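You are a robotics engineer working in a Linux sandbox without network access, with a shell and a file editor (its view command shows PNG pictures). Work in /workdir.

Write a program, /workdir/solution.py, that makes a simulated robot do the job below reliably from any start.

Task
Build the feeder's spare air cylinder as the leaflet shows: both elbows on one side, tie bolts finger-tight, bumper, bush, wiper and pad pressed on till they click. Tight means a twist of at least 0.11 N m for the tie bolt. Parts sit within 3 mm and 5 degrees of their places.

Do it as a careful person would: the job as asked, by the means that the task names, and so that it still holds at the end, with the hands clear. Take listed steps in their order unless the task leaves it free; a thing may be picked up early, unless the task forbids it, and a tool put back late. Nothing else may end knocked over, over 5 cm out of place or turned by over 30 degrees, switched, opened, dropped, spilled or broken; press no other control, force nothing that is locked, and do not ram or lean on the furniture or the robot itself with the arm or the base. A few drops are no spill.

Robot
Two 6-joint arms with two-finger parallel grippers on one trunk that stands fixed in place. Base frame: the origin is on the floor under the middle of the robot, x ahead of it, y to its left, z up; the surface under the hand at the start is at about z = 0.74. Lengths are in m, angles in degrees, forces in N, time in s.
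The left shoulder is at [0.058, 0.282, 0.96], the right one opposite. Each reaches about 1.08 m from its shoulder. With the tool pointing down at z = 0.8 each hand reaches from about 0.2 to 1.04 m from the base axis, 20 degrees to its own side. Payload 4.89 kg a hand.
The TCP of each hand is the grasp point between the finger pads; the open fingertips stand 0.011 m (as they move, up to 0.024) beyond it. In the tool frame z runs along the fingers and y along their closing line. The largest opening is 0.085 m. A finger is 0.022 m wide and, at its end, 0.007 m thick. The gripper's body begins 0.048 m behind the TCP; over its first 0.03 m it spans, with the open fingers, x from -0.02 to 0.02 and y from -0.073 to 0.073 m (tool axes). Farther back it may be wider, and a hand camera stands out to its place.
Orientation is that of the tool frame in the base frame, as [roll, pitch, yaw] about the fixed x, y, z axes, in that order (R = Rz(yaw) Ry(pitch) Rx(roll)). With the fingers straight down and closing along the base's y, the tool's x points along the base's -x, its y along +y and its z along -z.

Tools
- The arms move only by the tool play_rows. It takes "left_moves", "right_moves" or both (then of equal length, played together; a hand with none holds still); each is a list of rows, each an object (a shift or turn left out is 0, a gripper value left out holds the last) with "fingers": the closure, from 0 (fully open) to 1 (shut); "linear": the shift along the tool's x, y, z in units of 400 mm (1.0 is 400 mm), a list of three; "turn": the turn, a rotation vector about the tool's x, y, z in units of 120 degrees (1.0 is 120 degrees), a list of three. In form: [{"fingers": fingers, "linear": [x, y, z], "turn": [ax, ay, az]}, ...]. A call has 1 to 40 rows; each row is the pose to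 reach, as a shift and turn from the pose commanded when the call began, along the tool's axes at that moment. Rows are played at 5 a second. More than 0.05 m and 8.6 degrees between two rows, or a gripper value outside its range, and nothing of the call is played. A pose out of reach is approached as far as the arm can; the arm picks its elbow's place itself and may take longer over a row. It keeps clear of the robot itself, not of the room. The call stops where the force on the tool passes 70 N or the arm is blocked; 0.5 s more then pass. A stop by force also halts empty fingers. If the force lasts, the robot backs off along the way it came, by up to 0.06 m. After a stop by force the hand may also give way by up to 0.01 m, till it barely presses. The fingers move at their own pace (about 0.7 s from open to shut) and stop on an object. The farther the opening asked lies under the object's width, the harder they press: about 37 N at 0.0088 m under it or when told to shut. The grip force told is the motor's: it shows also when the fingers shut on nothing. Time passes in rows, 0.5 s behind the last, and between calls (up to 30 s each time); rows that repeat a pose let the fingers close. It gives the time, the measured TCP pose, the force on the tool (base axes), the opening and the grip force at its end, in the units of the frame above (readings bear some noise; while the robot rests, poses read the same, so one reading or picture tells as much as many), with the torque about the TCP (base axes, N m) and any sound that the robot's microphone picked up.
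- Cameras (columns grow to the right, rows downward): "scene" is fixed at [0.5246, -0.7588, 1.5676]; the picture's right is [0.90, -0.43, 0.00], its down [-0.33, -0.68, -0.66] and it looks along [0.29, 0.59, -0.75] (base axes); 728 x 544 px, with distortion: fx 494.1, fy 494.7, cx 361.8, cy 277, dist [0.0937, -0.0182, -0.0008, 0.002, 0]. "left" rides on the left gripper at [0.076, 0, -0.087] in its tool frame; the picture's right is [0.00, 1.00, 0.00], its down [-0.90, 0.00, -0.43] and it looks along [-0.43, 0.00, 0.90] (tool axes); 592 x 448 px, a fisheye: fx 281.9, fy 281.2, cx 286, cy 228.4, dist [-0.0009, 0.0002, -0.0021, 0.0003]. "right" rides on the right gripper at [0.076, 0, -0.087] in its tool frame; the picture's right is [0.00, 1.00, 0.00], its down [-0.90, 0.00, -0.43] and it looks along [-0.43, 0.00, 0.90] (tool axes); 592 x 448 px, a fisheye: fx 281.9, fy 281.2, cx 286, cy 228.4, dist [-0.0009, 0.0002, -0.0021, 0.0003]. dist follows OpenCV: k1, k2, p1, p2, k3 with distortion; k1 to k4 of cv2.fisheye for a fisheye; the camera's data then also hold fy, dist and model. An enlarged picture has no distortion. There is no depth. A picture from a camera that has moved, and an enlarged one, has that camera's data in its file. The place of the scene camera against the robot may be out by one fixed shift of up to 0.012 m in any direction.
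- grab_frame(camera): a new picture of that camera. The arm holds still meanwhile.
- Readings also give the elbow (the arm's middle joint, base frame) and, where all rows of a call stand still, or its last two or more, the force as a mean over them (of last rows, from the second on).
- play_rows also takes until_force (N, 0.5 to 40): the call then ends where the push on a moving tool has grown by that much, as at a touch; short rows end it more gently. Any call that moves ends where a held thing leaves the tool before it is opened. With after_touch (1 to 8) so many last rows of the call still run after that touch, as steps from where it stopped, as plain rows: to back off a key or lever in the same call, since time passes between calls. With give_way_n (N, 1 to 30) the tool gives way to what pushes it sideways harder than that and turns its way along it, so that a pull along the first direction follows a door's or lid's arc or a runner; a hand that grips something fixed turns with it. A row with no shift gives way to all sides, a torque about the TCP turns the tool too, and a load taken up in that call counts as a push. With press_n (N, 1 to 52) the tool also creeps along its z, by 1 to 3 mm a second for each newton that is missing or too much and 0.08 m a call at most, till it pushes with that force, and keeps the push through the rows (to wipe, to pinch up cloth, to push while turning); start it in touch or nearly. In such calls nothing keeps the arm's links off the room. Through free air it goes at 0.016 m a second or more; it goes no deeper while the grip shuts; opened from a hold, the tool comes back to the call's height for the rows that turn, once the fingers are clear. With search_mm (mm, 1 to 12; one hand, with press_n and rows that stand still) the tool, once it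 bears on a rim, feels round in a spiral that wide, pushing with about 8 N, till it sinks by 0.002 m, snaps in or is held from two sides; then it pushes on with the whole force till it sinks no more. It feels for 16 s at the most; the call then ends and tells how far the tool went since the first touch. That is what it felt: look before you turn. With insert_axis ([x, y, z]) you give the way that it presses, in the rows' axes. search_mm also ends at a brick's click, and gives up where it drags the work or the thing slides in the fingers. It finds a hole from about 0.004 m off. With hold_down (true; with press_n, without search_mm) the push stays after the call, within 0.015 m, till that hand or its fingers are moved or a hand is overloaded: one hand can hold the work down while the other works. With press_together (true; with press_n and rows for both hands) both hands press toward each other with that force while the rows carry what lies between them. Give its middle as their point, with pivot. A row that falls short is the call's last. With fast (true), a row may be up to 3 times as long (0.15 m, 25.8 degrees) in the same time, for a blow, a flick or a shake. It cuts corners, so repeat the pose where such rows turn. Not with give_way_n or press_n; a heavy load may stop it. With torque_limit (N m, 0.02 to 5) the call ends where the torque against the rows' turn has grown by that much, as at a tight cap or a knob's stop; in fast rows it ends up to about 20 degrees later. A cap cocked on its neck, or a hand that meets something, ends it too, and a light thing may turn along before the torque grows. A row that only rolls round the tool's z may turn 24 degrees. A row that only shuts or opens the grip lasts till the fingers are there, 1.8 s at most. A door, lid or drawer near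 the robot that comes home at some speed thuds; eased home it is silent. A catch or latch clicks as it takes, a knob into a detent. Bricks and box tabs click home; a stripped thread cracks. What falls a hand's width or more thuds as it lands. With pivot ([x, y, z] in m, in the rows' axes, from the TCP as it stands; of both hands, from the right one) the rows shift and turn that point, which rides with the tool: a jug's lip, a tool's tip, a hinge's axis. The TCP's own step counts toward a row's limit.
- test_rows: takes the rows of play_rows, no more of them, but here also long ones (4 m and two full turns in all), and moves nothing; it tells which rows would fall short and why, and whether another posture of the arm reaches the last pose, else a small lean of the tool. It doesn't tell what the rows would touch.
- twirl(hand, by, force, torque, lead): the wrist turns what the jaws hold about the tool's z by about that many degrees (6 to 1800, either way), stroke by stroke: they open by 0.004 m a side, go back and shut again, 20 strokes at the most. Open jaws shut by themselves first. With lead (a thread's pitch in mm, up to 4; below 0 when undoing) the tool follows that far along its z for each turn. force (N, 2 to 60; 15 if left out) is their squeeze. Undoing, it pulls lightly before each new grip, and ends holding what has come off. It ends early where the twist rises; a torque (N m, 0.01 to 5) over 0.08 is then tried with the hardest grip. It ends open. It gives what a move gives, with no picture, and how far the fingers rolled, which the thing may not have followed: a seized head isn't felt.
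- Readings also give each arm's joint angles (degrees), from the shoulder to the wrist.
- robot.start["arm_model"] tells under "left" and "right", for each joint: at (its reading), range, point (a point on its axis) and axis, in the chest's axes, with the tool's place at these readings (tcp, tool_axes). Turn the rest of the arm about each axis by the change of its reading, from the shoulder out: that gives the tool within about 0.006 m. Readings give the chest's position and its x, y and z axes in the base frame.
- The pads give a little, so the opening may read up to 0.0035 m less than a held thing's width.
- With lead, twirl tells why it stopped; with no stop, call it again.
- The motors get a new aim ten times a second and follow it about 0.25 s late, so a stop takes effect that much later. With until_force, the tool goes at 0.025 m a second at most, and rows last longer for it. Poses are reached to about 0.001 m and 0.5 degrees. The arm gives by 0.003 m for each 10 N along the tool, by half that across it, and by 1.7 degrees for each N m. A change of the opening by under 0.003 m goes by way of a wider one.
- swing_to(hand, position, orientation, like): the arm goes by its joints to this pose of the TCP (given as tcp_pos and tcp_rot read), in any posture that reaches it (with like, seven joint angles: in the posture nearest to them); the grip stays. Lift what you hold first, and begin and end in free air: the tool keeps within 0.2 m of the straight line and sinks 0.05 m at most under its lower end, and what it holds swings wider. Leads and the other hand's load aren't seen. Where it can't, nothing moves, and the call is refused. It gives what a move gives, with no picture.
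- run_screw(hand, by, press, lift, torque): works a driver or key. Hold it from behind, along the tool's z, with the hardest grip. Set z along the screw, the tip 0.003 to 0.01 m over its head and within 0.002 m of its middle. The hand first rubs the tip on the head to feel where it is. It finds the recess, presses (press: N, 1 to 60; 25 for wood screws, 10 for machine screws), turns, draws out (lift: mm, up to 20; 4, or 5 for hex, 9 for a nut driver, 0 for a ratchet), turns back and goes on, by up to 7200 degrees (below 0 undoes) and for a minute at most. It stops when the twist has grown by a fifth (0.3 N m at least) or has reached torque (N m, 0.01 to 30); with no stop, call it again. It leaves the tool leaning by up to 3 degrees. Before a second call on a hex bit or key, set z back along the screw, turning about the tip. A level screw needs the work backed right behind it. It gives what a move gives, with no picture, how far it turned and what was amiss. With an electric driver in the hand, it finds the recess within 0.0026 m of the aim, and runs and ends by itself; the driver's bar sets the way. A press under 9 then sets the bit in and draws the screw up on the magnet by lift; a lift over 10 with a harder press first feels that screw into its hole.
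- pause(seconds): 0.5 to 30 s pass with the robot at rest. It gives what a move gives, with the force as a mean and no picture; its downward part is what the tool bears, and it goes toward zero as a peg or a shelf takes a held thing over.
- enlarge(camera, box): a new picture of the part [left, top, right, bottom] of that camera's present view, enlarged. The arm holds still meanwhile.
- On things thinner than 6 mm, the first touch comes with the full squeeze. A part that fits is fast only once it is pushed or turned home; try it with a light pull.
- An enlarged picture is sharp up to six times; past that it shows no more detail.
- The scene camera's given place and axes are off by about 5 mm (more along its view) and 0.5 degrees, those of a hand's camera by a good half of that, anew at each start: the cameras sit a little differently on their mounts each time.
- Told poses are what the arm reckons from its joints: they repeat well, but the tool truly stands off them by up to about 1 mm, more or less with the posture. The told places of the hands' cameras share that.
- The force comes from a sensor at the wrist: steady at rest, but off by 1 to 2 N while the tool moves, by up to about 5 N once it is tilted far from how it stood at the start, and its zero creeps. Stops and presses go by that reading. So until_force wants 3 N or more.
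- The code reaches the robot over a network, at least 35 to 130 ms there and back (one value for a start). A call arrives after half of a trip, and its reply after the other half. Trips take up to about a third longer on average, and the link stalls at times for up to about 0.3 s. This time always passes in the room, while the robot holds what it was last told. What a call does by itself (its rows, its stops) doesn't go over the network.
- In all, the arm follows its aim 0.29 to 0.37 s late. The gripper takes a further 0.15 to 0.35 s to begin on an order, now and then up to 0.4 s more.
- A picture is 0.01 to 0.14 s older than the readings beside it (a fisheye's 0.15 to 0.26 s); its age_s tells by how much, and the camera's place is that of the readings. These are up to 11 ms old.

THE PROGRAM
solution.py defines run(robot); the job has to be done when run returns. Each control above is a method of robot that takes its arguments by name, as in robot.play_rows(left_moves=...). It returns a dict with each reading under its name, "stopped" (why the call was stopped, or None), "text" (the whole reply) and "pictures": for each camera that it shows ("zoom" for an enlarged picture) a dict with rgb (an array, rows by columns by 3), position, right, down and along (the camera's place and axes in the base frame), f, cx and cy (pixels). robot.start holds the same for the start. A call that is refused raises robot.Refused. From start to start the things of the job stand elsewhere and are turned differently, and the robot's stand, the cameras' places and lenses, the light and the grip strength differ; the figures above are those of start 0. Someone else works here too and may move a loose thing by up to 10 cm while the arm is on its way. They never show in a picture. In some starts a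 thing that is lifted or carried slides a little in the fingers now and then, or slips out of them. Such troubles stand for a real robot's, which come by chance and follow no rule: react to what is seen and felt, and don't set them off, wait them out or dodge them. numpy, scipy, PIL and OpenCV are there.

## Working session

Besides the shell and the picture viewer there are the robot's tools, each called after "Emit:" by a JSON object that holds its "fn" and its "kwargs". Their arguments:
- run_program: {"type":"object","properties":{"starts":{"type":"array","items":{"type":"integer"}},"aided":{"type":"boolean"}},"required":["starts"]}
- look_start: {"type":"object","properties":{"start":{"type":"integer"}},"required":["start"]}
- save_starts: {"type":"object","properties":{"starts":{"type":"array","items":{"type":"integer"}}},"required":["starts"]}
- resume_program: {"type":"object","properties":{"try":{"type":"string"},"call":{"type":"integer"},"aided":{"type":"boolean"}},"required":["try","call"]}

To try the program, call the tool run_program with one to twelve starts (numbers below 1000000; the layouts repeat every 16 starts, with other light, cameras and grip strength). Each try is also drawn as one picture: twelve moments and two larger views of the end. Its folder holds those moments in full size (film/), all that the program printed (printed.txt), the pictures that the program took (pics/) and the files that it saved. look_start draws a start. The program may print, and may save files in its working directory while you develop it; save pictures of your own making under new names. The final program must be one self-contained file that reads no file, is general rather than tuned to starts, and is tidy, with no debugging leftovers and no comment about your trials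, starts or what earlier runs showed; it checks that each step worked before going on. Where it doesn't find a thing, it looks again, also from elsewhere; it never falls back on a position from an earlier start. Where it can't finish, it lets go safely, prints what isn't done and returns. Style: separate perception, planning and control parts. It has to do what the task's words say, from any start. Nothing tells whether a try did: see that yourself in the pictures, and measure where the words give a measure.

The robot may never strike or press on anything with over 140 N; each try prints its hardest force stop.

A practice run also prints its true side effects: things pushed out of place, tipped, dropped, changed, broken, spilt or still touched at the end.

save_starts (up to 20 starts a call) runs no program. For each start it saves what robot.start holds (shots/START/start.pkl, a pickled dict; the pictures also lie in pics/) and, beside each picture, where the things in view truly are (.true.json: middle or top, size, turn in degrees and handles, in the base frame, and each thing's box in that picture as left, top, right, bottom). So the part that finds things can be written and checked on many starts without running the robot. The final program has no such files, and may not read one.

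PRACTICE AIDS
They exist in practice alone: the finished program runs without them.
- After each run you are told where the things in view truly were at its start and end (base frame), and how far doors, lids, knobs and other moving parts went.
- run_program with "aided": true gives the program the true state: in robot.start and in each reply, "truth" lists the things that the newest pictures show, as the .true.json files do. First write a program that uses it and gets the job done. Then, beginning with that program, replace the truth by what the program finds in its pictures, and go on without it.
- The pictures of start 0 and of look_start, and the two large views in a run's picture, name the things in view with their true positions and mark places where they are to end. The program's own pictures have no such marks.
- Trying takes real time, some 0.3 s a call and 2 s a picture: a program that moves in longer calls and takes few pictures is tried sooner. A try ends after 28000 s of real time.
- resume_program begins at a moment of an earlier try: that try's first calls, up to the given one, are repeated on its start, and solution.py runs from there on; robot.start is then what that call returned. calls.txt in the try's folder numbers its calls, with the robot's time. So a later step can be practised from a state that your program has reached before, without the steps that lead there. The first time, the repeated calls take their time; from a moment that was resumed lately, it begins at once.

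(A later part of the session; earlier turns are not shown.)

```bash
cd /workdir && cat dev/d2_eyes.py dev/e_plan.py
```

```text
def leanings(frame, *angles):
    """The frame, then the same tipped all ways by each of the angles."""
    return [frame] + [frame.swung(frame.p, about_z(heading)[:, 0], angle)
                      for angle in angles for heading in range(0, 360, 90 if angle < 15 else 30)]


class Eyes:
    """Takes pictures with the hand cameras and measures things in them."""

    def __init__(self, robot, bench):
        self.robot, self.bench = robot, bench
        self.mounts = {hand: np.zeros(6) for hand in HANDS}
        self.teals = {hand: [] for hand in HANDS}

    def _view(self, arm, picture):
        frame = Frame(arm.tool.to_world(CAMERA_PLACE), told_frame(picture).R).nudged(self.mounts[arm.hand])
        view = View(picture, arm.hand, frame, (Gripper(arm.opening, 0.7 * MM), arm.tool))
        if view.model == "fisheye":
            self.teals[arm.hand].append(view.bench_colour(self.bench.height))
        view.balance(np.median(self.teals[arm.hand], axis=0))
        return view

    def wide(self, arm):
        arm.wait()
        return self._view(arm, self.robot.grab_frame(camera=arm.hand)["pictures"][arm.hand])

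    def close_up(self, arm, shape, frame, margin, heights=(-1, 1)):
        """An enlarged picture of the shape between two heights, with a margin round it."""
        arm.wait()
        look = unit(CAMERA_LOOK)
        mount = Frame(CAMERA_PLACE, np.array([[0, 1, 0], np.cross(look, [0, 1, 0]), look]).T)
        camera = Camera(self.robot.start["pictures"][arm.hand], arm.tool @ mount.nudged(self.mounts[arm.hand]))
        skin = shape.skin[(shape.skin[:, 2] >= heights[0]) & (shape.skin[:, 2] <= heights[1])]
        points = frame.to_world(skin[::3])[:, None] + margin * np.vstack([np.eye(3), -np.eye(3)])
        pixels = np.clip(camera.project(points.reshape(-1, 3)), 0, camera.size)
        half = np.clip(np.ptp(pixels, axis=0).max() / 2, camera.size[0] / 12, camera.size[1] / 2)
        middle = np.clip((pixels.min(0) + pixels.max(0)) / 2, half, camera.size - half)
        box = [int(round(edge)) for edge in np.r_[middle - half, middle + half]]
        return self._view(arm, self.robot.enlarge(camera=arm.hand, box=box)["pictures"]["zoom"])

    def calibrate(self, hand, views):
        """Finds how the camera sits on its mount, and the fixture, from views all round the fixture."""
        def fixture(values):
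            return self.bench.fixture.nudged(np.r_[values[:3], 0, 0, values[3]])

        def frames_of(values):
            return [view.frame @ view.frame.nudged(values[4:]).inverse() @ fixture(values) for view in views]

        spread = [0.01, 0.01, 0.0002, 0.03] + [0.003] * 3 + [0.003] * 3
        values, support = None, 0.0
        for reach in (0.016, 0.004, 0.001):
            values, support, _ = fit_edges(views, FIXTURE.shape, frames_of, spread, reach, self.bench.bodies(FIXTURE), values)
        self.mounts[hand] = self.mounts[hand] + values[4:]
        return Sighting(fixture(values), support)

    def missing(self, view):
        """The loose things in whose places on the map the view shows bare bench."""
        gone = []
        for thing in self.bench.loose():
            frame = self.bench.places[thing]
            if thing not in BOLTS and unit(view.frame.p - frame.p)[2] > 0.7 and frame.lean < 4:
                bare = view.colour_share(frame.to_world(thing.face.points()), "teal", self.bench.bodies(thing))
                if (bare or 0.0) > (0.2 if thing in RACKS else 0.65):
                    gone.append(thing)
        return gone

    def _doubted(self, view, part, sighting):
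        """The sighting, with no support left if the part's colour is not there, however lit."""
        points = sighting.frame.to_world(part.face.points())
        share = view.colour_share(points, part.face.colour, self.bench.bodies(part), (0.5, 0.5, 1 if part.face.colour == "black" else 6))
        return sighting if share is None or share > 0.1 else Sighting(sighting.frame, 0.0)

    def standing(self, arm, part):
        """Measures a part near where the map has it."""
        frame, others = self.bench.places[part], self.bench.bodies(part)
        view = self.close_up(arm, part.shape, frame, 0.012)
        foot = min(self.bench.height + np.array([0, part.foot, part.seat]) * MM, key=lambda z: abs(z - frame.p[2]))
        level = upright(np.r_[frame.to_world(part.face.height * MM * UP)[:2], foot], frame.heading)
        if part in BOLTS:
            best = measure([view], part.shape, [frame, level], LEANING, 0.008, others)
        else:
            best = measure([view], part.shape, [level], UPRIGHT, 0.01, others)
        if best.support < 0.7 or frame.lean > 4 or abs(foot - frame.p[2]) > 3 * MM:
            best = best.unless_beaten(measure([view], part.shape, leanings(frame, 8, 22), ANYHOW, 0.008, others))
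        return self._doubted(view, part, best)

    def in_hand(self, arm):
        """Measures the held part, which may have slid or swung in the fingers; gives the view of its foot too."""
        part, held, tool = arm.part, arm.held, arm.tool
        ends = [(part.shape.height - 0.03, 1), (0, 0.026)] if part.grip > 100 else [(-1, 1)]
        views = [self.close_up(arm, part.shape, held, 0.012, heights) for heights in ends]
        pivot, step = held.to_world(part.grip * MM * UP), min(6.0, np.degrees(4 / max(part.grip, 1)))
        slides = np.arange(0, min(part.shape.height - part.grip * MM + 0.002, 0.025), 0.006)
        slips = sorted(((slide, k) for slide in slides for k in range(-6, 7)), key=lambda slip: slip[0] / 0.006 + abs(slip[1]))
        guesses = [held.swung(pivot, tool.R[:, 1], k * step).shifted(-slide * UP) for slide, k in slips]
        best = measure(views, part.shape, guesses, GRIPPED, 0.004, self.bench.bodies())
        sight, rise = best.frame.p - views[0].frame.p, best.frame.p[2] - held.p[2]
        if abs(rise / unit(sight)[2]) < 1.5 * MM:
            best.frame = best.frame.shifted(-sight * rise / sight[2])
        return best, views[-1]

    def bolt_hole(self, arm, view):
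        """How far the cap's hole for the held bolt lies beside the bolt's seat."""
        cap, seat = self.bench.seat(CAP), self.bench.seat(arm.part)
        others = self.bench.bodies(CAP) + [(BOLT_SHAPE, arm.held)]
        sighting = measure([view], CAP.shape, [cap], UPRIGHT, 0.003, others)
        return (sighting.frame.to_world(cap.to_local(seat.p)) - seat.p) * [1, 1, 0] * (sighting.support > 0.6)

    def at_seat(self, arm, part):
        """Measures a part that has been let go on the assembly."""
        seat, others = self.bench.seat(part), self.bench.bodies(part)
        view = self.close_up(arm, part.shape, seat, 0.015)
        best = measure([view], part.shape, [seat], SEATED, 0.002, others)
        if best.support < 0.75 or not self.bench.seated(part, best.frame):
            angle = min(10.0, np.degrees(0.005 / part.shape.height))
            best = best.unless_beaten(measure([view], part.shape, leanings(seat.shifted(0.005 * UP), angle), ANYHOW, 0.008, others))
        return self._doubted(view, part, best)


# ======================================================================================
# Planning
# ======================================================================================

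HOVER = 0.018            # gap under a carried part while it is measured over the assembly
PRISING_OPENING = 0.03
LONG_STROKE = (30, 0.003)      # on a bolt's head: the turn to either side, and the height over the usual grip
FIRM_STROKE = (18, -0.007)     # more of the pads on the head gives more twist, but less room to turn


class ArmModel:
    """Where an arm's links lie for a tool pose, with the elbow up."""

    def __init__(self, model, chest):
        points = np.array(model["point"]) + chest
        across, wrist_axis, roll_axis = (np.array(model["axis"][k]) for k in (1, 5, 6))

        def in_plane(v):
            return np.linalg.norm(v - (v @ across) * across)

        self.base = points[0]
        self.upper, self.fore = in_plane(points[3] - points[1]), in_plane(points[4] - points[3])
        self.offset = (points[5] - self.base) @ across
        self.wrist = abs((points[6] - points[5]) @ wrist_axis)
        self.tool = abs((np.array(model["tcp"]) + chest - points[5]) @ roll_axis)

    def posture(self, tool):
        """Spare reach, the last joint's angle and the links as (end, end, radius); None if out of reach."""
        wrist = tool.p - self.tool * tool.axis
        x, y, _ = wrist - self.base
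        if np.hypot(x, y) < 0.2:
            return None
        bearing = np.arctan2(y, x) - np.arcsin(self.offset / np.hypot(x, y))
        ahead, left, _ = about_z(np.degrees(bearing)).T
        inward = left * np.sign(self.offset)
        knuckle = unit(np.cross(tool.axis, left))
        bend = wrist - self.wrist * knuckle
        end = bend - self.offset * left
        forward, rise = (end - self.base) @ ahead, end[2] - self.base[2]
        far = np.hypot(forward, rise)
        spare = self.upper + self.fore - far
        roll = np.degrees(np.arctan2(np.cross(-knuckle, tool.R[:, 0]) @ tool.axis, -knuckle @ tool.R[:, 0]))
        if spare < 0.003 or forward < 0.16 or abs(tool.axis @ left) > 0.85 or abs(roll) > 168:
            return None
        lift = np.arctan2(rise, forward) + np.arccos((self.upper ** 2 + far ** 2 - self.fore ** 2) / (2 * self.upper * far))
        elbow = self.base + self.upper * (np.cos(lift) * ahead + np.sin(lift) * UP)
        links = [(tool.p - 0.13 * tool.axis, wrist - 0.02 * tool.axis, 0.042),
                 (wrist, bend - 0.02 * knuckle, 0.047),
                 (bend, end - 0.015 * inward, 0.05),
                 (end, elbow, 0.052),
                 (elbow + 0.02 * inward, elbow + 0.15 * inward, 0.07),
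                 (elbow + 0.138 * inward, self.base + 0.138 * inward, 0.065)]
        return spare, roll, links

    def within_reach(self, tool, spare=0.008):
        """The pose, drawn level towards the middle of the arm's range as far as it has to be."""
        way = unit((tool.p - self.base) * [1, 1, 0])
        way *= -1 if np.linalg.norm((tool.p - self.base)[:2]) > 0.58 else 1
        for pull in np.arange(0, 0.25, 0.005):
            posture = self.posture(tool.shifted(pull * way))
            if posture and posture[0] >= spare:
                return tool.shifted(pull * way)
        return None

    def angles(self, tool):
        """Yaw, tilt and roll, with the yaw counted on the side where the last joint has it."""
        angles, (x, y, _) = tool_angles(tool.R), tool.p - self.tool * tool.axis - self.base
        bearing = np.degrees(np.arctan2(y, x) - np.arcsin(self.offset / max(np.hypot(x, y), 0.2)))
        return np.r_[bearing + wrapped(angles[0] - bearing), angles[1:]]

    def between(self, start, goal, step=0.04, turn=7.0):
        """Poses from just after start to goal; a thing that is upright at both ends stays so."""
        first, last = self.angles(start), self.angles(goal)
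        count = int(max(np.linalg.norm(goal.p - start.p) / step, np.linalg.norm(last - first) / turn)) + 1
        return [Frame(start.p + s * (goal.p - start.p), tool_turn(*(first + s * (last - first))))
                for s in np.arange(1, count + 1) / count]


def box_distances(points, boxes):
    gaps = np.maximum(np.maximum(boxes[:, None, :, 0] - points, points - boxes[:, None, :, 1]), 0)
    return np.sqrt((gaps ** 2).sum(-1).min(1, initial=1.0))


def line_distance(points, a, b):
    along = np.clip((points - a) @ (b - a) / ((b - a) @ (b - a)), 0, 1)
    return np.sqrt(((points - a - along[:, None] * (b - a)) ** 2).sum(1).min(initial=1.0))


HAND_FITTINGS = np.array([[(0.064, 0.099), (-0.021, 0.021), (-0.116, -0.082)],
                          [(0.03, 0.07), (-0.012, 0.012), (-0.128, -0.1)],
                          [(-0.055, -0.03), (-0.019, 0.019), (-0.121, -0.082)],
                          [(-0.034, 0.034), (-0.034, 0.034), (-0.13, -0.094)]])


def grip_point(part, tilt):
    """Where the part's foot lies in the tool frame when it is held upright with that tilt."""
    sine = np.sin(np.radians(tilt))
    crossing = 0.011 * np.sin(np.radians(np.clip(2 * tilt, -90, 90)))
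    rise = part.grip * MM + 0.011 * abs(sine) - crossing * sine
    return np.array([crossing, 0, fingertip(part.width * MM - 0.001)]) - rise * tool_turn(0, tilt)[2]


def tool_for(part, frame, yaw, tilt):
    """The tool's pose that holds the part where it is, with yaw and tilt in the part's own axes."""
    if part is SEAL:
        turn = tool_turn(0, 0, tilt)
        wall = np.array([0, -0.026 * np.sign(tilt), 0.0])
        return frame @ upright([0, 0, 0], yaw) @ Frame(wall - turn[:, 2] * fingertip(0.013), turn)
    turn = frame.R @ tool_turn(yaw, tilt)
    return Frame(frame.p - turn @ grip_point(part, tilt), turn)


def lift_for(part):
    """How far a part is lifted straight up before it is carried off."""
    return 0.06 if part in BOLTS else 0.035


def stroke_poses(bolt, seat, grasp, stroke):
    """The poses on the bolt's head at the start, in the middle and at the end of a stroke."""
    swing, rise = stroke
    return [tool_for(bolt, seat.shifted(rise * UP), grasp.yaw + turn, grasp.tilt) for turn in (swing, 0, -swing)]


def prising_pose(frame, yaw, side, away, rise):
    """The pose that puts one slanting fingertip away and rise (mm) from the middle of the seal's foot."""
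    turn = tool_turn(0, 0, 40 * side)
    finger = np.array([0, -side * PRISING_OPENING / 2, fingertip(PRISING_OPENING)])
    return frame @ upright([0, 0, 0], yaw) @ Frame(np.array([0, -side * away, rise]) * MM - turn @ finger, turn)


def prised(frame, yaw, side):
    """Where the seal lies once that finger has lifted one side of it onto the peg."""
    return downhill((frame @ upright([0, 0, 0], yaw)).nudged([0, 0.006 * side, 0.001, -np.radians(10) * side, 0, 0]))


@dataclass(frozen=True)
class Grasp:
    """A way to come at a part, with yaw, tilt and the offset from the usual grip in the part's own axes."""
    hand: str
    yaw: float
    tilt: float
    opening: float
    cost: float = 0.0
    offset: tuple = (0.0, 0.0, 0.0)

    def tool(self, part, frame):
        return tool_for(part, frame @ upright(self.offset), self.yaw, self.tilt)


def cheapest(grasps):
    return min((grasp for grasp in grasps if grasp and np.isfinite(grasp.cost)), key=lambda grasp: grasp.cost, default=None)


class Planner:
    """Chooses grasps, viewpoints and routes that are within reach and clear of everything known."""

    YAWS = np.arange(-180, 180, 15)

    def __init__(self, start, bench):
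        self.arms = {hand: ArmModel(start["arm_model"][hand], np.array(start["chest position"])) for hand in HANDS}
        self.bench = bench

    def rest(self, hand):
        base = self.arms[hand].base
        return Frame(np.array([base[0] + 0.3, 0.3 if hand == "left" else -0.48, self.bench.height + 0.36]), tool_turn(0, 0))

    def lookout(self, hand, x, y):
        """A pose high over the bench from where the camera sees all round (x, y)."""
        place = np.array([np.clip(x, 0.45, 0.88), np.clip(y, -0.45, 0.38), self.bench.height + 0.35])
        return self.arms[hand].within_reach(Frame(place, tool_turn(0, 5 if x > 0.8 else 0)))

    def viewpoints(self, hand, point):
        """Poses from which the camera looks at the point from different sides and distances."""
        points, side = self.obstacles(hand), 1 if hand == "right" else -1
        for yaw, tilt, nearest in ((0, 35, 0.17), (-70, 0, 0.17), (-70, -10, 0.3), (0, -15, 0.32), (110, -10, 0.3), (100, 0, 0.17)):
            turn = tool_turn(yaw * side, tilt)
            for far in np.arange(nearest, 0.45, 0.03):
                pose = self.arms[hand].within_reach(Frame(point - turn @ (CAMERA_PLACE + far * CAMERA_LOOK), turn))
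                if pose and min(self.clearance(hand, pose, FULL_OPENING, points)) > 0.04:
                    yield pose
                    break

    def obstacles(self, hand, *without):
        """Points on all that this hand has to keep clear of, the other arm at rest included."""
        other = HANDS[1 - HANDS.index(hand)]
        rest = self.rest(other)
        ball = unit(box_surface(np.array([(-1.0, 1.0)] * 3), 0.8))
        links = self.arms[other].posture(rest)[2] + [(rest.p + 0.05 * UP, rest.p + 0.1 * UP, 0.09)]
        skin = [centre + radius * ball for a, b, radius in links for centre in np.linspace(a, b, 6)]
        return np.vstack([self.bench.points(*without)] + skin)

    def clearance(self, hand, tool, opening, points, load=None, room=True):
        """Least gaps of the fingertips and of all the rest to the points and, with room, to bench and wall."""
        posture = self.arms[hand].posture(tool)
        if posture is None:
            return -1.0, -1.0
        floor, wall = (self.bench.height, self.bench.wall) if room else (-np.inf, np.inf)
        boxes = np.vstack([Gripper(opening).boxes, HAND_FITTINGS])
        near = tool.to_local(points[((points - (tool.p - 0.05 * tool.axis)) ** 2).sum(1) < 0.17 ** 2])
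        over_floor = tool.p[2] + (boxes * tool.R[2][:, None]).min(2).sum(1) - floor
        off_wall = wall - tool.p[1] - (boxes * tool.R[1][:, None]).max(2).sum(1)
        gaps = np.min([box_distances(near, boxes), over_floor, off_wall], axis=0)
        tips = np.isin(np.arange(len(boxes)), (0, 1, 5, 6))
        rest = [gaps[~tips].min()]
        for a, b, radius in posture[2]:
            near = points[((points > np.minimum(a, b) - 0.11) & (points < np.maximum(a, b) + 0.11)).all(1)]
            rest.append(min(line_distance(near, a, b), min(a[2], b[2]) - floor, wall - max(a[1], b[1])) - radius)
        if load:
            shape, frame = load[0], tool @ load[1]
            local = frame.to_local(points)
            beside = np.maximum(np.hypot(local[:, 0], local[:, 1]) - shape.span, 0)
            rest.append(np.hypot(beside, np.maximum(np.abs(local[:, 2] - shape.height / 2) - shape.height / 2, 0)).min())
        return gaps[tips].min(), min(rest)

    def column_cost(self, hand, tool, opening, points, rise):
        """The cost of coming straight down to a pose from rise above it; infinite if that can't be done."""
        postures = [self.arms[hand].posture(tool.shifted(h * UP)) for h in (0, rise)]
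        if None in postures:
            return np.inf
        tips, rest = 1.0, 1.0
        for h in np.linspace(0, rise, int(rise / 0.04) + 2):
            gaps = self.clearance(hand, tool.shifted(h * UP), opening, points)
            tips, rest = min(tips, gaps[0]), min(rest, gaps[1])
            if tips < 0.0015 or rest < 0.004:
                return np.inf
        spare = min(posture[0] for posture in postures)
        return (max(0, 1 - tips / 0.005) + 3 * max(0, 1 - rest / 0.025) ** 2 + 6 * max(0, 1 - rest / 0.008)
                + 2 * max(0, 1 - spare / 0.04) ** 2 + 0.5 * (postures[0][1] / 150) ** 2 + self._rod_cost(hand, tool, opening, points))

    def _rod_cost(self, hand, tool, opening, points):
        """The loose rod falls at a touch, so it is given more room than other things."""
        if ROD not in self.bench.loose():
            return 0.0
        near = points[np.linalg.norm((points - self.bench.places[ROD].p)[:, :2], axis=1) < 0.026]
        gap = min(self.clearance(hand, tool, opening, near, room=False))
        return 5 * max(0, 1 - gap / 0.03) ** 2

    def best_grasp(self, hand, part, frame, tilt, yaws, opening, rise):
        """The cheapest grasp with one of the yaws, or with any yaw if none are given."""
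        def best_of(choices):
            return cheapest(Grasp(hand, yaw, tilt, opening, self.column_cost(
                hand, tool_for(part, frame, yaw, tilt), opening, points, rise)) for yaw in choices)

        points = self.obstacles(hand, part)
        best = best_of(yaws or self.YAWS)
        if not yaws and (best is None or best.cost > 1.5):
            best = cheapest([best, best_of(self.YAWS + 5), best_of(self.YAWS + 10)])
        return best

    def taking(self, hand, part, frame, tilt, yaws=None):
        """The best way to take the part from that frame, or to put it there."""
        if part is SEAL:
            high_side = [-90 * np.sign(tilt)] if frame.lean > 4 else yaws
            return self.best_grasp(hand, part, frame.shifted(0.004 * UP), tilt, high_side, 0.018, lift_for(part))
        if part is CAP:
            yaws = yaws or [0, 180]
        best = self.best_grasp(hand, part, frame, tilt, yaws, part.width * MM + 0.014, lift_for(part))
        higher = 0.006 if part is ROD else min(0.006, 0.25 * (part.face.height - part.grip) * MM)
        offsets = [(0, 0, higher)] + [(-0.009, 0, 0), (-0.009, 0, higher), (-0.016, 0, higher)] * (part is CAP)
        for offset in offsets:
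            if best is None or best.cost > 2.5:
                cramped = self.best_grasp(hand, part, frame @ upright(offset), tilt, yaws, part.width * MM + 0.008, lift_for(part))
                best = cheapest([best, cramped and replace(cramped, cost=cramped.cost + 1.0, offset=offset)])
        return best

    def still_clear(self, part, frame, grasp):
        """Whether a chosen grasp keeps off other things now that the part has been measured."""
        tool = grasp.tool(part, frame).shifted(0.004 * UP)
        return min(self.clearance(grasp.hand, tool, grasp.opening, self.obstacles(grasp.hand, part))) > 0.001

    def fitting(self, hand, part, tilt):
        """The best way to hold the part at its seat."""
        seat = self.bench.seat(part).shifted((0.014 if part is SEAL else 0.003) * UP)
        yaws = [yaw for yaw in ([0, 180] if part is CAP else self.YAWS) if abs(wrapped(yaw + seat.heading)) < 110]
        return self.best_grasp(hand, part, seat, tilt, yaws, part.width * MM + 0.007, part.entry * MM + HOVER)

    def _across(self, hand, frame):
        return 5 * max(0.0, -frame.p[1] * np.sign(self.arms[hand].base[1]))

    def transfer(self, part, frame):
        """The best pair of grasps, at the frame and at the part's seat, as (cost, take, fit)."""
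        best = (np.inf, None, None)
        for rank, tilt in enumerate(part.tilts):
            for hand in sorted(HANDS, key=lambda hand: self._across(hand, frame)):
                handicap = 0.4 * rank + self._across(hand, frame)
                fit = handicap + 1.0 < best[0] and self.fitting(hand, part, tilt)
                take = fit and self.taking(hand, part, frame, tilt, [fit.yaw] if part is CAP else None)
                if take and take.cost + fit.cost + handicap < best[0]:
                    best = (take.cost + fit.cost + handicap, take, fit)
        return best

    def free_spots(self, hand, part):
        """Frames on the bare bench where the part may be put down, handiest first."""
        (near, far), (right, left) = self.bench.edges
        x, y = np.mgrid[near + 0.08:far - 0.2:0.03, right + 0.1:left - 0.15:0.03]
        spots = np.c_[x.ravel(), y.ravel()]
        room = cKDTree(self.bench.points(part)[:, :2]).query(spots)[0]
        handy = np.array([0.62, 0.6 * self.arms[hand].base[1]])
        order = np.argsort(np.linalg.norm(spots - handy, axis=1) - 2 * np.minimum(room, 0.13))
        return [upright(np.r_[spots[k], self.bench.height]) for k in order if room[k] > part.shape.span + 0.03]

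    def putting_down(self, part, grasp):
        """Where, on the bare bench, a part held with that grasp can be put so that it can be fitted from there."""
        for spot in self.free_spots(grasp.hand, part)[:60]:
            for turn in (0, 45, -45) if part is CAP else (0,):
                place = spot @ upright([0, 0, 0], self.bench.fixture.heading + turn)
                put = self.taking(grasp.hand, part, place, grasp.tilt, [grasp.yaw] if part is CAP else None)
                onward = put and self.transfer(part, place)[1]
                if onward and onward.cost < 1.5:
                    return place @ upright([0, 0, 0], put.yaw - grasp.yaw)
        return None

    def detour(self, part, frame):
        """A way to move a part that cannot be fitted from where it stands, as (take, new frame)."""
        takes = [self.taking(hand, part, frame, tilt) for hand in HANDS
                 for tilt in (part.tilts if part is SEAL else (0, 15, 30, 45))]
        for take in sorted(filter(None, takes), key=lambda take: take.cost + abs(take.tilt) / 40 + self._across(take.hand, frame))[:4]:
            place = self.putting_down(part, take)
            if place:
                return take, place
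        return None

    def prising(self, frame):
        """The best side from which to lift the seal's edge onto its peg; the tilt's sign tells the finger."""
        hand = min(HANDS, key=lambda hand: self._across(hand, frame))
        points, grasps = self.obstacles(hand, SEAL, PEG_BOARD), []
        for yaw in self.YAWS:
            for tilt in SEAL.tilts:
                side = np.sign(tilt)
                cost = self.column_cost(hand, prising_pose(frame, yaw, side, 38, 0), PRISING_OPENING, points, 0.03)
                take = np.isfinite(cost) and self.taking(hand, SEAL, prised(frame, yaw, side), tilt)
                grasps.append(take and Grasp(hand, yaw, tilt, PRISING_OPENING, cost + take.cost))
        return cheapest(grasps)

    def turning(self, bolt):
        """The grasp, in the middle of a stroke, whose fingers close across the way to the rod."""
        seat = self.bench.seat(bolt)
        x, y = BOLT_PLACES[BOLTS.index(bolt)]
        yaw = wrapped(np.degrees(np.arctan2(y, x)) + seat.heading, 180) - seat.heading
        grasps = []
        for hand in HANDS:
            points = self.obstacles(hand, bolt, ROD)
            for tilt in (0, 3):
                grasp = Grasp(hand, yaw, tilt, 0.021)
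                cost = sum(self.column_cost(hand, pose, grasp.opening, points, 0.005)
                           for stroke in (LONG_STROKE, FIRM_STROKE) for pose in stroke_poses(bolt, seat, grasp, stroke)[::2])
                grasps.append(replace(grasp, cost=cost + 2 * tilt))
        return cheapest(grasps)

    def route(self, hand, start, goal, opening, load=None):
        """Poses from start to goal, by way of a roomy place if there is no direct way."""
        path = self._hop(hand, start, goal, opening, load)
        if path is None:
            roomy = Frame(np.array([0.6, 0.7 * self.arms[hand].base[1], self.bench.height + 0.4]), goal.R)
            hops = [self._hop(hand, *ends, opening, load) for ends in ((start, roomy), (roomy, goal))]
            path = None if None in hops else hops[0] + hops[1]
        return path

    def _hop(self, hand, start, goal, opening, load):
        """Poses from start to goal: up, across and down, as low as is clear of things."""
        points, arm, wanted = self.obstacles(hand), self.arms[hand], 0.035
        lowest = max(start.p[2], goal.p[2])
        best = (0.004, None)
        for level in np.arange(lowest, max(lowest, self.bench.height + 0.46) + 0.01, 0.03):
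            over = [pose.shifted((level - pose.p[2]) * UP) for pose in (start, goal)]
            legs = [arm.between(start, over[0]), arm.between(*over), arm.between(over[1], goal)]
            path = [arm.within_reach(pose, 0.004) for leg in legs for pose in leg]
            if any(pose is None for pose in path):
                continue
            gap = wanted
            for k, pose in enumerate(path):
                plumb = any(np.linalg.norm((pose.p - end.p)[:2]) < 1e-4 for end in (start, goal))
                if not plumb or len(legs[0]) - 1 <= k < len(legs[0]) + len(legs[1]):
                    gap = min(gap, *self.clearance(hand, pose, opening, points, load))
                if gap <= best[0]:
                    break
            if gap >= wanted:
                return path
            if gap > best[0] + 0.001:
                best = (gap, path)
        return best[1]
```

```bash
cd /workdir && cat dev/f_ctrl.py
```

```text
# ======================================================================================
# Control
# ======================================================================================

SNUG = 0.07              # N m: a bolt's head has come down on the cap
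TIGHT = 0.12             # N m: the 0.11 that makes a bolt tight, and a margin
LIGHT_GRIP = 22.0        # N: a harder grip wrenches at a catch as it takes
GIVE = 0.48 * MM         # how far the arm stays behind its aim for each newton that it pushes with


class Trouble(Exception):
    """A step did not work."""


class Ears:
    """Counts the clicks of catches that take, and the pops of those that spring loose."""

    def __init__(self):
        self.clicks = self.pops = 0

    def hear(self, reply):
        self.clicks += reply["text"].count("snap")
        self.pops += reply["text"].count("pop")

    def begin_step(self):
        self.clicks = self.pops = 0

    @property
    def balance(self):
        return self.clicks - self.pops


class Arm:
    """Moves one hand and keeps its readings. aim is the pose that the robot was last told to hold."""

    def __init__(self, robot, hand, readings, ears, planner):
        self.robot, self.hand, self.readings, self.ears, self.planner = robot, hand, readings, ears, planner
        self.model = planner.arms[hand]
        self.part, self.grasp, self.hold = None, None, None
        self.aim = self.tool

    def call(self, control, **arguments):
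        try:
            reply = getattr(self.robot, control)(**arguments)
        except self.robot.Refused as refusal:
            self.aim = self.tool
            raise Trouble(f"a move was refused ({refusal})") from refusal
        self.readings.update(reply)
        self.ears.hear(reply)
        return reply

    def reading(self, name):
        return self.readings[f"{self.hand}_{name}"]

    @property
    def tool(self):
        turn = Rotation.from_euler("xyz", self.reading("tcp_rot"), degrees=True)
        return Frame(np.array(self.reading("tcp_pos")), turn.as_matrix())

    @property
    def opening(self):
        return self.reading("opening")

    @property
    def held(self):
        """Where the held part is."""
        return self.tool @ self.hold

    def holds(self, part):
        return -0.0045 < self.opening - part.width * MM < 0.002 and self.reading("finger_force") > 3

    def track_aim(self, asked, touched):
        """The joints stick a little, so a reading near the pose asked for counts only in part."""
        tool = self.tool
        shift, turn = tool.p - asked.p, Rotation.from_matrix(tool.R @ asked.R.T)
        share = np.where((np.abs(shift) > 1.5 * MM) | (touched & (UP > 0)), 1.0, 0.25)
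        turn = turn if turn.magnitude() > np.radians(1.0) else Rotation.from_rotvec(0.25 * turn.as_rotvec())
        self.aim = Frame(asked.p + share * shift, turn.as_matrix() @ asked.R)

    def play(self, poses, **options):
        """Plays the poses as rows; tells why that stopped early, if it did."""
        poses = [pose for a, b in zip([self.aim] + poses, poses) for pose in self.model.between(a, b, 0.045, 8)]
        for first in range(0, len(poses), 40):
            batch = poses[first:first + 40]
            steps = [self.aim.inverse() @ pose for pose in batch]
            rows = [{"linear": (step.p / 0.4).tolist(),
                     "turn": (Rotation.from_matrix(step.R).as_rotvec(degrees=True) / 120).tolist()} for step in steps]
            stopped = self.call("play_rows", **{self.hand + "_moves": rows}, **options)["stopped"]
            if stopped and "now the measured one" in stopped:
                self.aim = self.tool
            else:
                self.track_aim(batch[-1], bool(stopped) or "press_n" in options)
            if self.part and not self.holds(self.part):
                raise Trouble(f"the {self.part.name} left the fingers")
            if stopped:
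                return stopped
        return None

    def glide(self, goal, step=0.02, **options):
        return self.play(self.model.between(self.aim, goal, step), **options)

    def rise(self, height, step=0.02):
        """Goes straight up from where the tool is, as far as the arm reaches."""
        height += max(0.0, self.tool.p[2] - self.aim.p[2])
        poses = self.model.between(self.aim, self.aim.shifted(height * UP), step)
        return self.play([pose for pose in poses if self.model.posture(pose)])

    def feel(self, goal, step=0.004, force=4.5):
        """Moves slowly towards goal; tells whether something was met on the way."""
        return self.glide(goal, step, until_force=force) is not None

    def travel(self, goal):
        """Goes by a clear way to the goal, or as near to it as the arm reaches."""
        goal, load = self.model.within_reach(goal, 0.004), self.part and (self.part.shape, self.hold)
        path = goal and self.planner.route(self.hand, self.aim, goal, self.opening, load)
        if path is None:
            raise Trouble("there is no clear way for the hand")
        stopped = self.play(path + path[-1:])
        if stopped or np.linalg.norm(self.tool.p - goal.p) > 0.015:
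            raise Trouble(f"the hand did not arrive ({stopped or 'out of reach'})")

    def set_opening(self, opening):
        closure = float(np.clip(1 - opening / FULL_OPENING, 0, 1))
        self.call("play_rows", **{self.hand + "_moves": [{"fingers": closure}]})

    def press(self, force, rows=6):
        """Pushes straight down with that force."""
        self.play([self.aim] * rows, press_n=force, insert_axis=(-self.aim.R[2]).tolist())
        self.aim = self.aim.shifted(-GIVE * np.clip(self.reading("force")[2], 0, force) * UP)

    def ease(self):
        """Takes most of the push off the tool."""
        behind = self.tool.p[2] - self.aim.p[2]
        if behind > 2 * MM:
            self.glide(self.aim.shifted(0.7 * behind * UP), 0.002)

    def wait(self):
        self.call("pause", seconds=0.5)


def ring_of(radius, count):
    return [radius * about_z(360 * k / count)[:, 0] for k in range(count)]


class Hand(Arm):
    """The handiwork that the job needs."""

    PECKS = ring_of(1.2 * MM, 6) + ring_of(2.4 * MM, 10)
    PRISING_PATH = [(30, -3.5), (27, -3.5), (27, -3.5), (26, -1.5), (25, 0.5), (24, 2.5), (22, 3.5), (20, 3.5),
                    (20, 3.5), (26, 3.5), (26, 12), (26, 25)]

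    def prise(self, frame, way):
        """Slides a fingertip under the seal and pushes that side of it up onto its peg."""
        def pose(away, rise):
            return prising_pose(frame, way.yaw, np.sign(way.tilt), away, rise)

        self.glide(pose(34, 20))
        self.feel(pose(34, -3.5))
        self.play([pose(away, rise) for away, rise in self.PRISING_PATH])

    def grip(self, part, frame, grasp):
        """Comes down on the part from right above it and shuts the fingers."""
        goal = grasp.tool(part, frame)
        self.glide(goal.shifted((part.shape.height - part.grip * MM + 0.008) * frame.axis))
        if part is SEAL:
            self.glide(goal.shifted(0.005 * UP))
            self.feel(goal.shifted(-0.006 * UP), 0.001, 3)
        else:
            self.straddle(goal)
        self.set_opening(0)
        if not self.holds(part):
            self.set_opening(grasp.opening)
            raise Trouble(f"the fingers did not get the {part.name}")
        hold = self.tool.inverse() @ frame
        if part is not SEAL:
            hold = hold.shifted([0, -hold.to_world(part.grip * MM * UP)[1], 0])
        self.part, self.grasp, self.hold = part, grasp, hold

    def let_go(self):
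        part, self.part = self.part, None
        self.ease()
        self.set_opening(part.width * MM + 0.008)

    def withdraw(self):
        """Lets go and rises till the fingers are clear of the part."""
        part = self.part
        self.let_go()
        self.rise(part.shape.height - part.grip * MM + 0.022)

    def lift(self, shift):
        """Draws the gripped part off its place, and lets it settle whenever it catches."""
        goal = self.aim.shifted(shift)
        for _ in range(3):
            if not self.feel(goal, 0.005, 6 if self.part.foot else 12):
                return
        self.glide(goal, 0.005)

    def carrying(self, frame):
        """The tool's pose that puts the held part at the frame."""
        return frame @ self.hold.inverse()

    def height_over(self, seat):
        return (self.held.p[2] - seat.p[2]) / MM

    def peck(self, seat, offset, start, end):
        """Lowers the held part, offset beside its seat, between two heights (mm) or till it bears."""
        def pose(height):
            return self.carrying(seat.shifted(offset + height * MM * UP))

        light = self.part is SEAL or self.part in BOLTS
        self.glide(pose(start))
        for _ in range(4):
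            if not self.feel(pose(end), 0.005, 4 if light else 7) or light or self.clicked():
                break
            met = self.height_over(seat)
            self.press(10)
            if self.height_over(seat) > met - 1.5:
                break
        return self.height_over(seat)

    def lower(self, seat, depth, home):
        """Lowers the held part towards depth (mm over the seat) till it is under home; feels round where it sticks."""
        offset, pecks = np.zeros(3), list(self.PECKS)
        stuck = self.peck(seat, offset, self.height_over(seat), depth)
        while stuck > home and not self.clicked():
            if not pecks:
                return False
            beside = offset + pecks.pop(0)
            self.rise(0.003)
            height = self.peck(seat, beside, stuck + 3, depth)
            if height < max(stuck - 2.5, home):
                stuck, offset, pecks = height, beside, list(self.PECKS)
        return True

    def clicked(self):
        return self.ears.balance > 0

    def push_home(self, seat):
        """Pushes the held part over its last millimetres, gently so that nothing springs out again."""
        squeeze = self.reading("finger_force")
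        if squeeze > LIGHT_GRIP + 3:
            self.set_opening(self.opening - 0.01 * LIGHT_GRIP / squeeze)
        self.feel(self.aim.shifted(-(self.height_over(seat) + 7) * MM * UP), 0.0008, 11)

    def tamp(self, pose, opening, forces):
        """Presses on something with the fingertips, which meet it near the pose; harder and harder till it clicks."""
        self.set_opening(opening)
        self.travel(pose.shifted(0.015 * UP))
        if self.feel(pose.shifted(-0.012 * UP), 0.002):
            for force in forces:
                if not self.clicked():
                    self.press(force, 10)
        self.ease()
        self.rise(0.025, 0.01)

    def stroke(self, bolt, poses, opening, **limit):
        """Takes a new hold of the bolt's head and turns it; tells whether the twist grew to the limit."""
        self.glide(poses[0])
        self.set_opening(0)
        held = self.holds(bolt)
        stopped = held and self.glide(poses[-1], **limit)
        self.set_opening(opening)
        if not held:
            raise Trouble(f"the fingers did not get {bolt.name}")
        return "torque" in (stopped or "")

    def straddle(self, pose):
        """Comes down with the open fingers on both sides of something."""
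        if self.feel(pose) and self.tool.p[2] > pose.p[2] + 0.003:
            raise Trouble("the fingers met something on their way down")

    def tighten(self, bolt, seat, grasp):
        """Runs the bolt down and draws it up till it bears the twist that is wanted.

        A stop at the limit swings the head back a little, so full strokes come last.
        """
        long, firm = (stroke_poses(bolt, seat, grasp, stroke) for stroke in (LONG_STROKE, FIRM_STROKE))
        over = self.model.within_reach(long[1].shifted(0.02 * UP), 0.004)
        self.set_opening(grasp.opening + 0.008)
        self.travel(over)
        self.straddle(long[1])
        self.set_opening(0)
        squeeze = max(self.reading("finger_force"), 15.0)
        self.set_opening(grasp.opening)
        tight = False
        if any(self.stroke(bolt, long, grasp.opening, torque_limit=SNUG) for _ in range(34)):
            self.glide(long[1])
            self.straddle(firm[1])
            for _ in range(int(200 / squeeze)):
                self.stroke(bolt, firm, grasp.opening)
            tight = any(self.stroke(bolt, firm, grasp.opening, torque_limit=TIGHT) for _ in range(6))
            for _ in range(2):
                self.stroke(bolt, firm, grasp.opening)
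            self.glide(firm[1])
        self.glide(long[1])
        self.glide(over)
        if not tight:
            raise Trouble(f"{bolt.name} does not come tight")
```

```bash
cd /workdir && cat dev/g_job.py
```

```text
# ======================================================================================
# The job
# ======================================================================================

class Job:
    """Takes the leaflet's steps in order, and checks each before going on."""

    ATTEMPTS = 7
    SURVEY_SPOTS = {"left": [(0.58, 0.3), (0.88, 0.3), (0.88, 0.0)], "right": [(0.58, -0.36), (0.88, -0.36), (0.58, -0.02)]}

    def __init__(self, robot):
        self.bench = Bench(BENCH_HEIGHT)
        self.planner = Planner(robot.start, self.bench)
        self.eyes = Eyes(robot, self.bench)
        self.ears = Ears()
        readings = dict(robot.start)
        self.hands = {hand: Hand(robot, hand, readings, self.ears, self.planner) for hand in HANDS}
        self.surveys = 0
        self.origins = {}
        self.unfinished = []

    def park(self, hand):
        rest = self.planner.rest(hand)
        if np.linalg.norm(self.hands[hand].tool.p - rest.p) > 0.02:
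            self.hands[hand].travel(rest)

    def use(self, hand):
        """That hand, with the other one out of its way."""
        self.park(HANDS[1 - HANDS.index(hand)])
        return self.hands[hand]

    # ---- finding things

    def survey(self):
        """Maps the loose things anew, each time from slightly different spots."""
        shift = about_z(130 * self.surveys)[:2, 0] * (0.06 if self.surveys else 0.0)
        self.surveys += 1
        views = []
        for hand, spots in self.SURVEY_SPOTS.items():
            arm = self.use(hand)
            for spot in spots:
                arm.travel(self.planner.lookout(hand, *(spot + shift)))
                if arm.opening < 0.08:
                    arm.set_opening(FULL_OPENING)
                views.append(self.eyes.wide(arm))
        before = {thing: self.bench.places.pop(thing) for thing in self.bench.loose()}
        survey = Survey(views, self.bench)
        survey.enter_all()
        self.bench.places = {**{thing: frame for thing, frame in before.items() if thing not in BOLTS}, **self.bench.places}
        return survey

    def prepare(self):
        """Maps the bench and calibrates both cameras on the fixture."""
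        for hand, arm in self.hands.items():
            arm.glide(self.planner.rest(hand), 0.04)
        survey = self.survey()
        while self.surveys < 3 and not all(thing in self.bench.places for thing in (FIXTURE, *RACKS, *LEAFLET_ORDER)):
            survey = self.survey()
        if FIXTURE not in self.bench.places:
            raise Trouble("the fixture was not found")
        sightings = [self.calibrate(self.use(hand)) for hand in HANDS]
        self.bench.places[FIXTURE] = Frame(np.mean([sighting.frame.p for sighting in sightings], axis=0),
                                           Rotation.from_matrix([s.frame.R for s in sightings]).mean().as_matrix())
        for view in survey.views:
            view.frame = view.frame.nudged(self.eyes.mounts[view.hand])
        survey.refine()

    def calibrate(self, arm):
        for _ in range(3):
            views = []
            for pose in self.planner.viewpoints(arm.hand, self.bench.fixture.p + 0.04 * UP):
                arm.travel(pose)
                views.append(self.eyes.close_up(arm, FIXTURE.shape, self.bench.fixture, 0.016, (0.035, 1)))
            sighting = self.eyes.calibrate(arm.hand, views)
            if sighting.support > 0.5:
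                self.bench.places[FIXTURE] = sighting.frame
                return sighting
        raise Trouble("the fixture could not be measured")

    def search_seat(self, arm, part):
        """Looks for the part on the assembly from two sides; gives the better sighting."""
        sightings = [Sighting(self.bench.seat(part), 0.0)]
        for pose in list(self.planner.viewpoints(arm.hand, self.bench.seat(part).p + part.grip * MM * UP))[:2]:
            arm.travel(pose)
            sightings.append(self.eyes.at_seat(arm, part))
        return max(sightings, key=lambda sighting: sighting.support)

    def locate(self, part):
        """Makes sure from above that the part, and what stands round it, are where the map has them."""
        if part in self.bench.places:
            x, y, _ = self.bench.places[part].p
            arm = self.use("left" if y > 0 else "right")
            arm.travel(self.planner.lookout(arm.hand, x - 0.02, y))
            gone = self.eyes.missing(self.eyes.wide(arm))
            if not gone:
                return
            for thing in gone:
                del self.bench.places[thing]
        self.survey()
        if part not in self.bench.places:
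            sighting = self.search_seat(self.use("right"), part)
            if sighting.support < 0.7 or not self.bench.threaded(part, sighting.frame):
                raise Trouble(f"the {part.name} was not found")
            self.bench.places[part] = sighting.frame

    def sight(self, arm, part):
        """Measures the part from just above it."""
        sighting = self.eyes.standing(arm, part)
        if sighting.support < 0.5:
            del self.bench.places[part]
            raise Trouble(f"the {part.name} is not where it was")
        leaning_seal = part is SEAL and sighting.frame.lean > 4
        self.bench.places[part] = downhill(sighting.frame) if leaning_seal else sighting.frame
        return self.bench.places[part]

    # ---- fetching a part

    def prise_seal(self):
        """The seal sits too close round its peg to be gripped till one side of it is lifted."""
        way = self.planner.prising(self.bench.places[SEAL])
        if way is None:
            raise Trouble("there is no room to get at the seal")
        arm, side = self.use(way.hand), np.sign(way.tilt)
        arm.set_opening(way.opening)
        arm.travel(prising_pose(self.bench.places[SEAL], way.yaw, side, 34, 30))
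        frame = self.sight(arm, SEAL)
        if self.bench.on_peg(frame):
            self.bench.places[SEAL] = prised(frame, way.yaw, side)
            arm.prise(frame, way)

    def take(self, part, grasp):
        """Grips the part and, unless it is on the assembly already, lifts it clear."""
        arm, planned = self.use(grasp.hand), grasp.tool(part, self.bench.places[part])
        arm.set_opening(grasp.opening)
        arm.travel(planned.shifted((part.shape.height - part.grip * MM + 0.028) * UP))
        frame = self.sight(arm, part)
        turned = np.degrees(Rotation.from_matrix(planned.R.T @ grasp.tool(part, frame).R).magnitude())
        if turned > 20 or (part is SEAL and self.bench.on_peg(frame)) or not self.planner.still_clear(part, frame, grasp):
            raise Trouble(f"the {part.name} does not lie as expected")
        arm.grip(part, frame, grasp)
        del self.bench.places[part]
        if not self.bench.threaded(part, frame):
            self.origins[part] = frame
        if part is SEAL or not self.bench.threaded(part, frame):
            arm.lift(lift_for(part) * (frame.axis if part in BOLTS else UP))
        return arm

    def set_down(self, arm, frame):
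        part = arm.part
        arm.travel(arm.carrying(frame.shifted(lift_for(part) * UP)))
        if part in BOLTS:
            arm.lower(frame, -4, 4)
        else:
            arm.peck(frame, np.zeros(3), 20, -4)
        self.bench.places[part] = frame
        arm.withdraw()

    def fetch(self, part):
        """Takes the part in a way that lets it be fitted; gives the hand and the seat, turned to suit."""
        if part not in self.bench.places or not self.bench.threaded(part, self.bench.places[part]):
            self.locate(part)
        if part is SEAL and self.bench.on_peg(self.bench.places[part]):
            self.prise_seal()
        _, take, fit = self.planner.transfer(part, self.bench.places[part])
        if take is None:
            detour = self.planner.detour(part, self.bench.places[part])
            if detour is None:
                raise Trouble(f"there is no room to take the {part.name}")
            first, spot = detour
            self.set_down(self.take(part, first), spot)
            _, take, fit = self.planner.transfer(part, self.bench.places[part])
            if take is None:
                raise Trouble(f"there is still no room to take the {part.name}")
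        return self.take(part, take), self.bench.seat(part) @ upright([0, 0, 0], fit.yaw - take.yaw)

    # ---- fitting a part

    def regauge(self, arm):
        """Measures how the part sits in the fingers."""
        sighting, view = self.eyes.in_hand(arm)
        if sighting.score > 0.65:
            if sighting.frame.lean > 12 and arm.part not in BOLTS:
                raise Trouble(f"the {arm.part.name} sits askew in the fingers")
            arm.hold = arm.tool.inverse() @ sighting.frame
        return view

    def insert(self, arm, seat, anew):
        """Brings the held part down to its seat: from where it is if that is on the way, else from above."""
        part = arm.part
        depth, home = (4, 6) if part.clicks else (-4, 13 if part is SEAL else 2.2)
        for from_above in (anew or not self.bench.threaded(part, arm.held), True):
            if from_above:
                arm.travel(arm.carrying(seat.shifted((part.entry * MM + HOVER) * UP)))
                view = self.regauge(arm)
                if part in BOLTS and not arm.lower(seat.shifted(self.eyes.bolt_hole(arm, view)), part.entry - 8, part.entry - 4):
                    continue
            if arm.lower(seat, depth, home):
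                if part.clicks and not arm.clicked():
                    arm.push_home(seat)
                return
        raise Trouble(f"the {part.name} does not go home")

    def tamp_seal(self, arm):
        yaw, opening = tool_angles(arm.aim.R)[0], 0.052
        place = self.bench.seat(SEAL).p + (SEAL.shape.height + fingertip(opening)) * UP
        for turn in (0, -90 * np.sign(yaw or 1)):
            arm.tamp(Frame(place, tool_turn(yaw + turn, 0)), opening, [6])

    def confirm(self, arm, part):
        """Looks whether the part that was let go sits on its seat."""
        sighting = self.eyes.at_seat(arm, part)
        if part is SEAL and self.bench.threaded(part, sighting.frame) and not self.bench.seated(part, sighting.frame):
            self.tamp_seal(arm)
            sighting = self.eyes.at_seat(arm, part)
        if sighting.support < 0.3:
            sighting = self.search_seat(arm, part)
        if sighting.support < 0.3:
            del self.bench.places[part]
            raise Trouble(f"the {part.name} is not on the assembly")
        if sighting.support > 0.6 and not self.bench.seated(part, sighting.frame):
            self.bench.places[part] = sighting.frame
            raise Trouble(f"the {part.name} does not sit right")
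        if part.clicks:
            raise Trouble(f"the {part.name} has not clicked")

    def press_again(self, arm, part):
        """Grips a part that may have sprung loose under the next one, and pushes it home."""
        seat = self.bench.seat(part)
        grasp = cheapest(self.planner.fitting(arm.hand, part, tilt) for tilt in part.tilts[:2])
        if grasp is None:
            raise Trouble(f"there is no room to press the {part.name} again")
        arm.set_opening(grasp.opening)
        arm.travel(grasp.tool(part, seat).shifted(0.035 * UP))
        arm.grip(part, seat, grasp)
        arm.push_home(seat.shifted(-0.002 * UP))
        arm.withdraw()

    def attempt(self, part, anew=False):
        arm, seat = self.fetch(part)
        self.insert(arm, seat, anew)
        self.bench.places[part] = self.bench.seat(part)
        on_top = arm.tool.shifted((part.shape.height - part.grip * MM) * UP)
        arm.withdraw()
        if part in CLICKED_BENEATH and self.ears.pops and self.ears.balance < part.clicks:
            self.press_again(arm, CLICKED_BENEATH[part])
        if part.clicks and not arm.clicked():
            arm.tamp(on_top, max(part.width - 14, 20) * MM, [12, 18, 26])
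        if not (part.clicks and arm.clicked()):
            self.confirm(arm, part)
        self.bench.fitted.add(part)

    def free_hands(self):
        """Puts down what a hand still holds, and notes where a part that it has lost may be."""
        for arm in self.hands.values():
            part = arm.part
            if part is None:
                continue
            origin = self.origins.get(part) or self.planner.free_spots(arm.hand, part)[0]
            if arm.holds(part):
                pegged = part.foot and part not in BOLTS
                self.set_down(arm, pegged and self.planner.putting_down(part, arm.grasp) or origin)
                continue
            for frame in (origin, self.bench.seat(part)):
                if np.linalg.norm((arm.held.p - frame.p)[:2]) < 0.012:
                    self.bench.places[part] = frame
            arm.let_go()

    def fit(self, part):
        self.ears.begin_step()
        for _ in range(self.ATTEMPTS):
            try:
                self.free_hands()
                return self.attempt(part)
            except Trouble as trouble:
                print(f"Trying again: {trouble}.")
        raise Trouble(f"the {part.name} could not be fitted")

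    def reset(self, bolt):
        """Draws a bolt that does not bite and sets it in anew."""
        self.bench.fitted.discard(bolt)
        try:
            self.attempt(bolt, anew=True)
        except Trouble:
            self.fit(bolt)

    def tighten(self, bolt):
        for turn in range(4):
            if turn == 2:
                self.reset(bolt)
            try:
                grasp = self.planner.turning(bolt)
                if grasp is None:
                    raise Trouble(f"no hand can turn {bolt.name}")
                return self.use(grasp.hand).tighten(bolt, self.bench.seat(bolt), grasp)
            except Trouble as trouble:
                print(f"Trying again: {trouble}.")
        self.unfinished.append(f"{bolt.name} is not tight")

    def build(self):
        self.prepare()
        for part in LEAFLET_ORDER:
            self.fit(part)
            if part is BOLTS[-1]:
                for bolt in BOLTS:
                    self.tighten(bolt)

    def leave(self):
        self.free_hands()
        for hand in HANDS:
            self.park(hand)


def run(robot):
    job = Job(robot)
    for stage in (job.build, job.leave):
        try:
            stage()
        except Trouble as trouble:
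            print(f"Stopped: {trouble}.")
    undone = [f"the {part.name} is not fitted" for part in LEAFLET_ORDER if part not in job.bench.fitted] + job.unfinished
    print("Not done: " + "; ".join(undone) + "." if undone else "The cylinder is built.")
```

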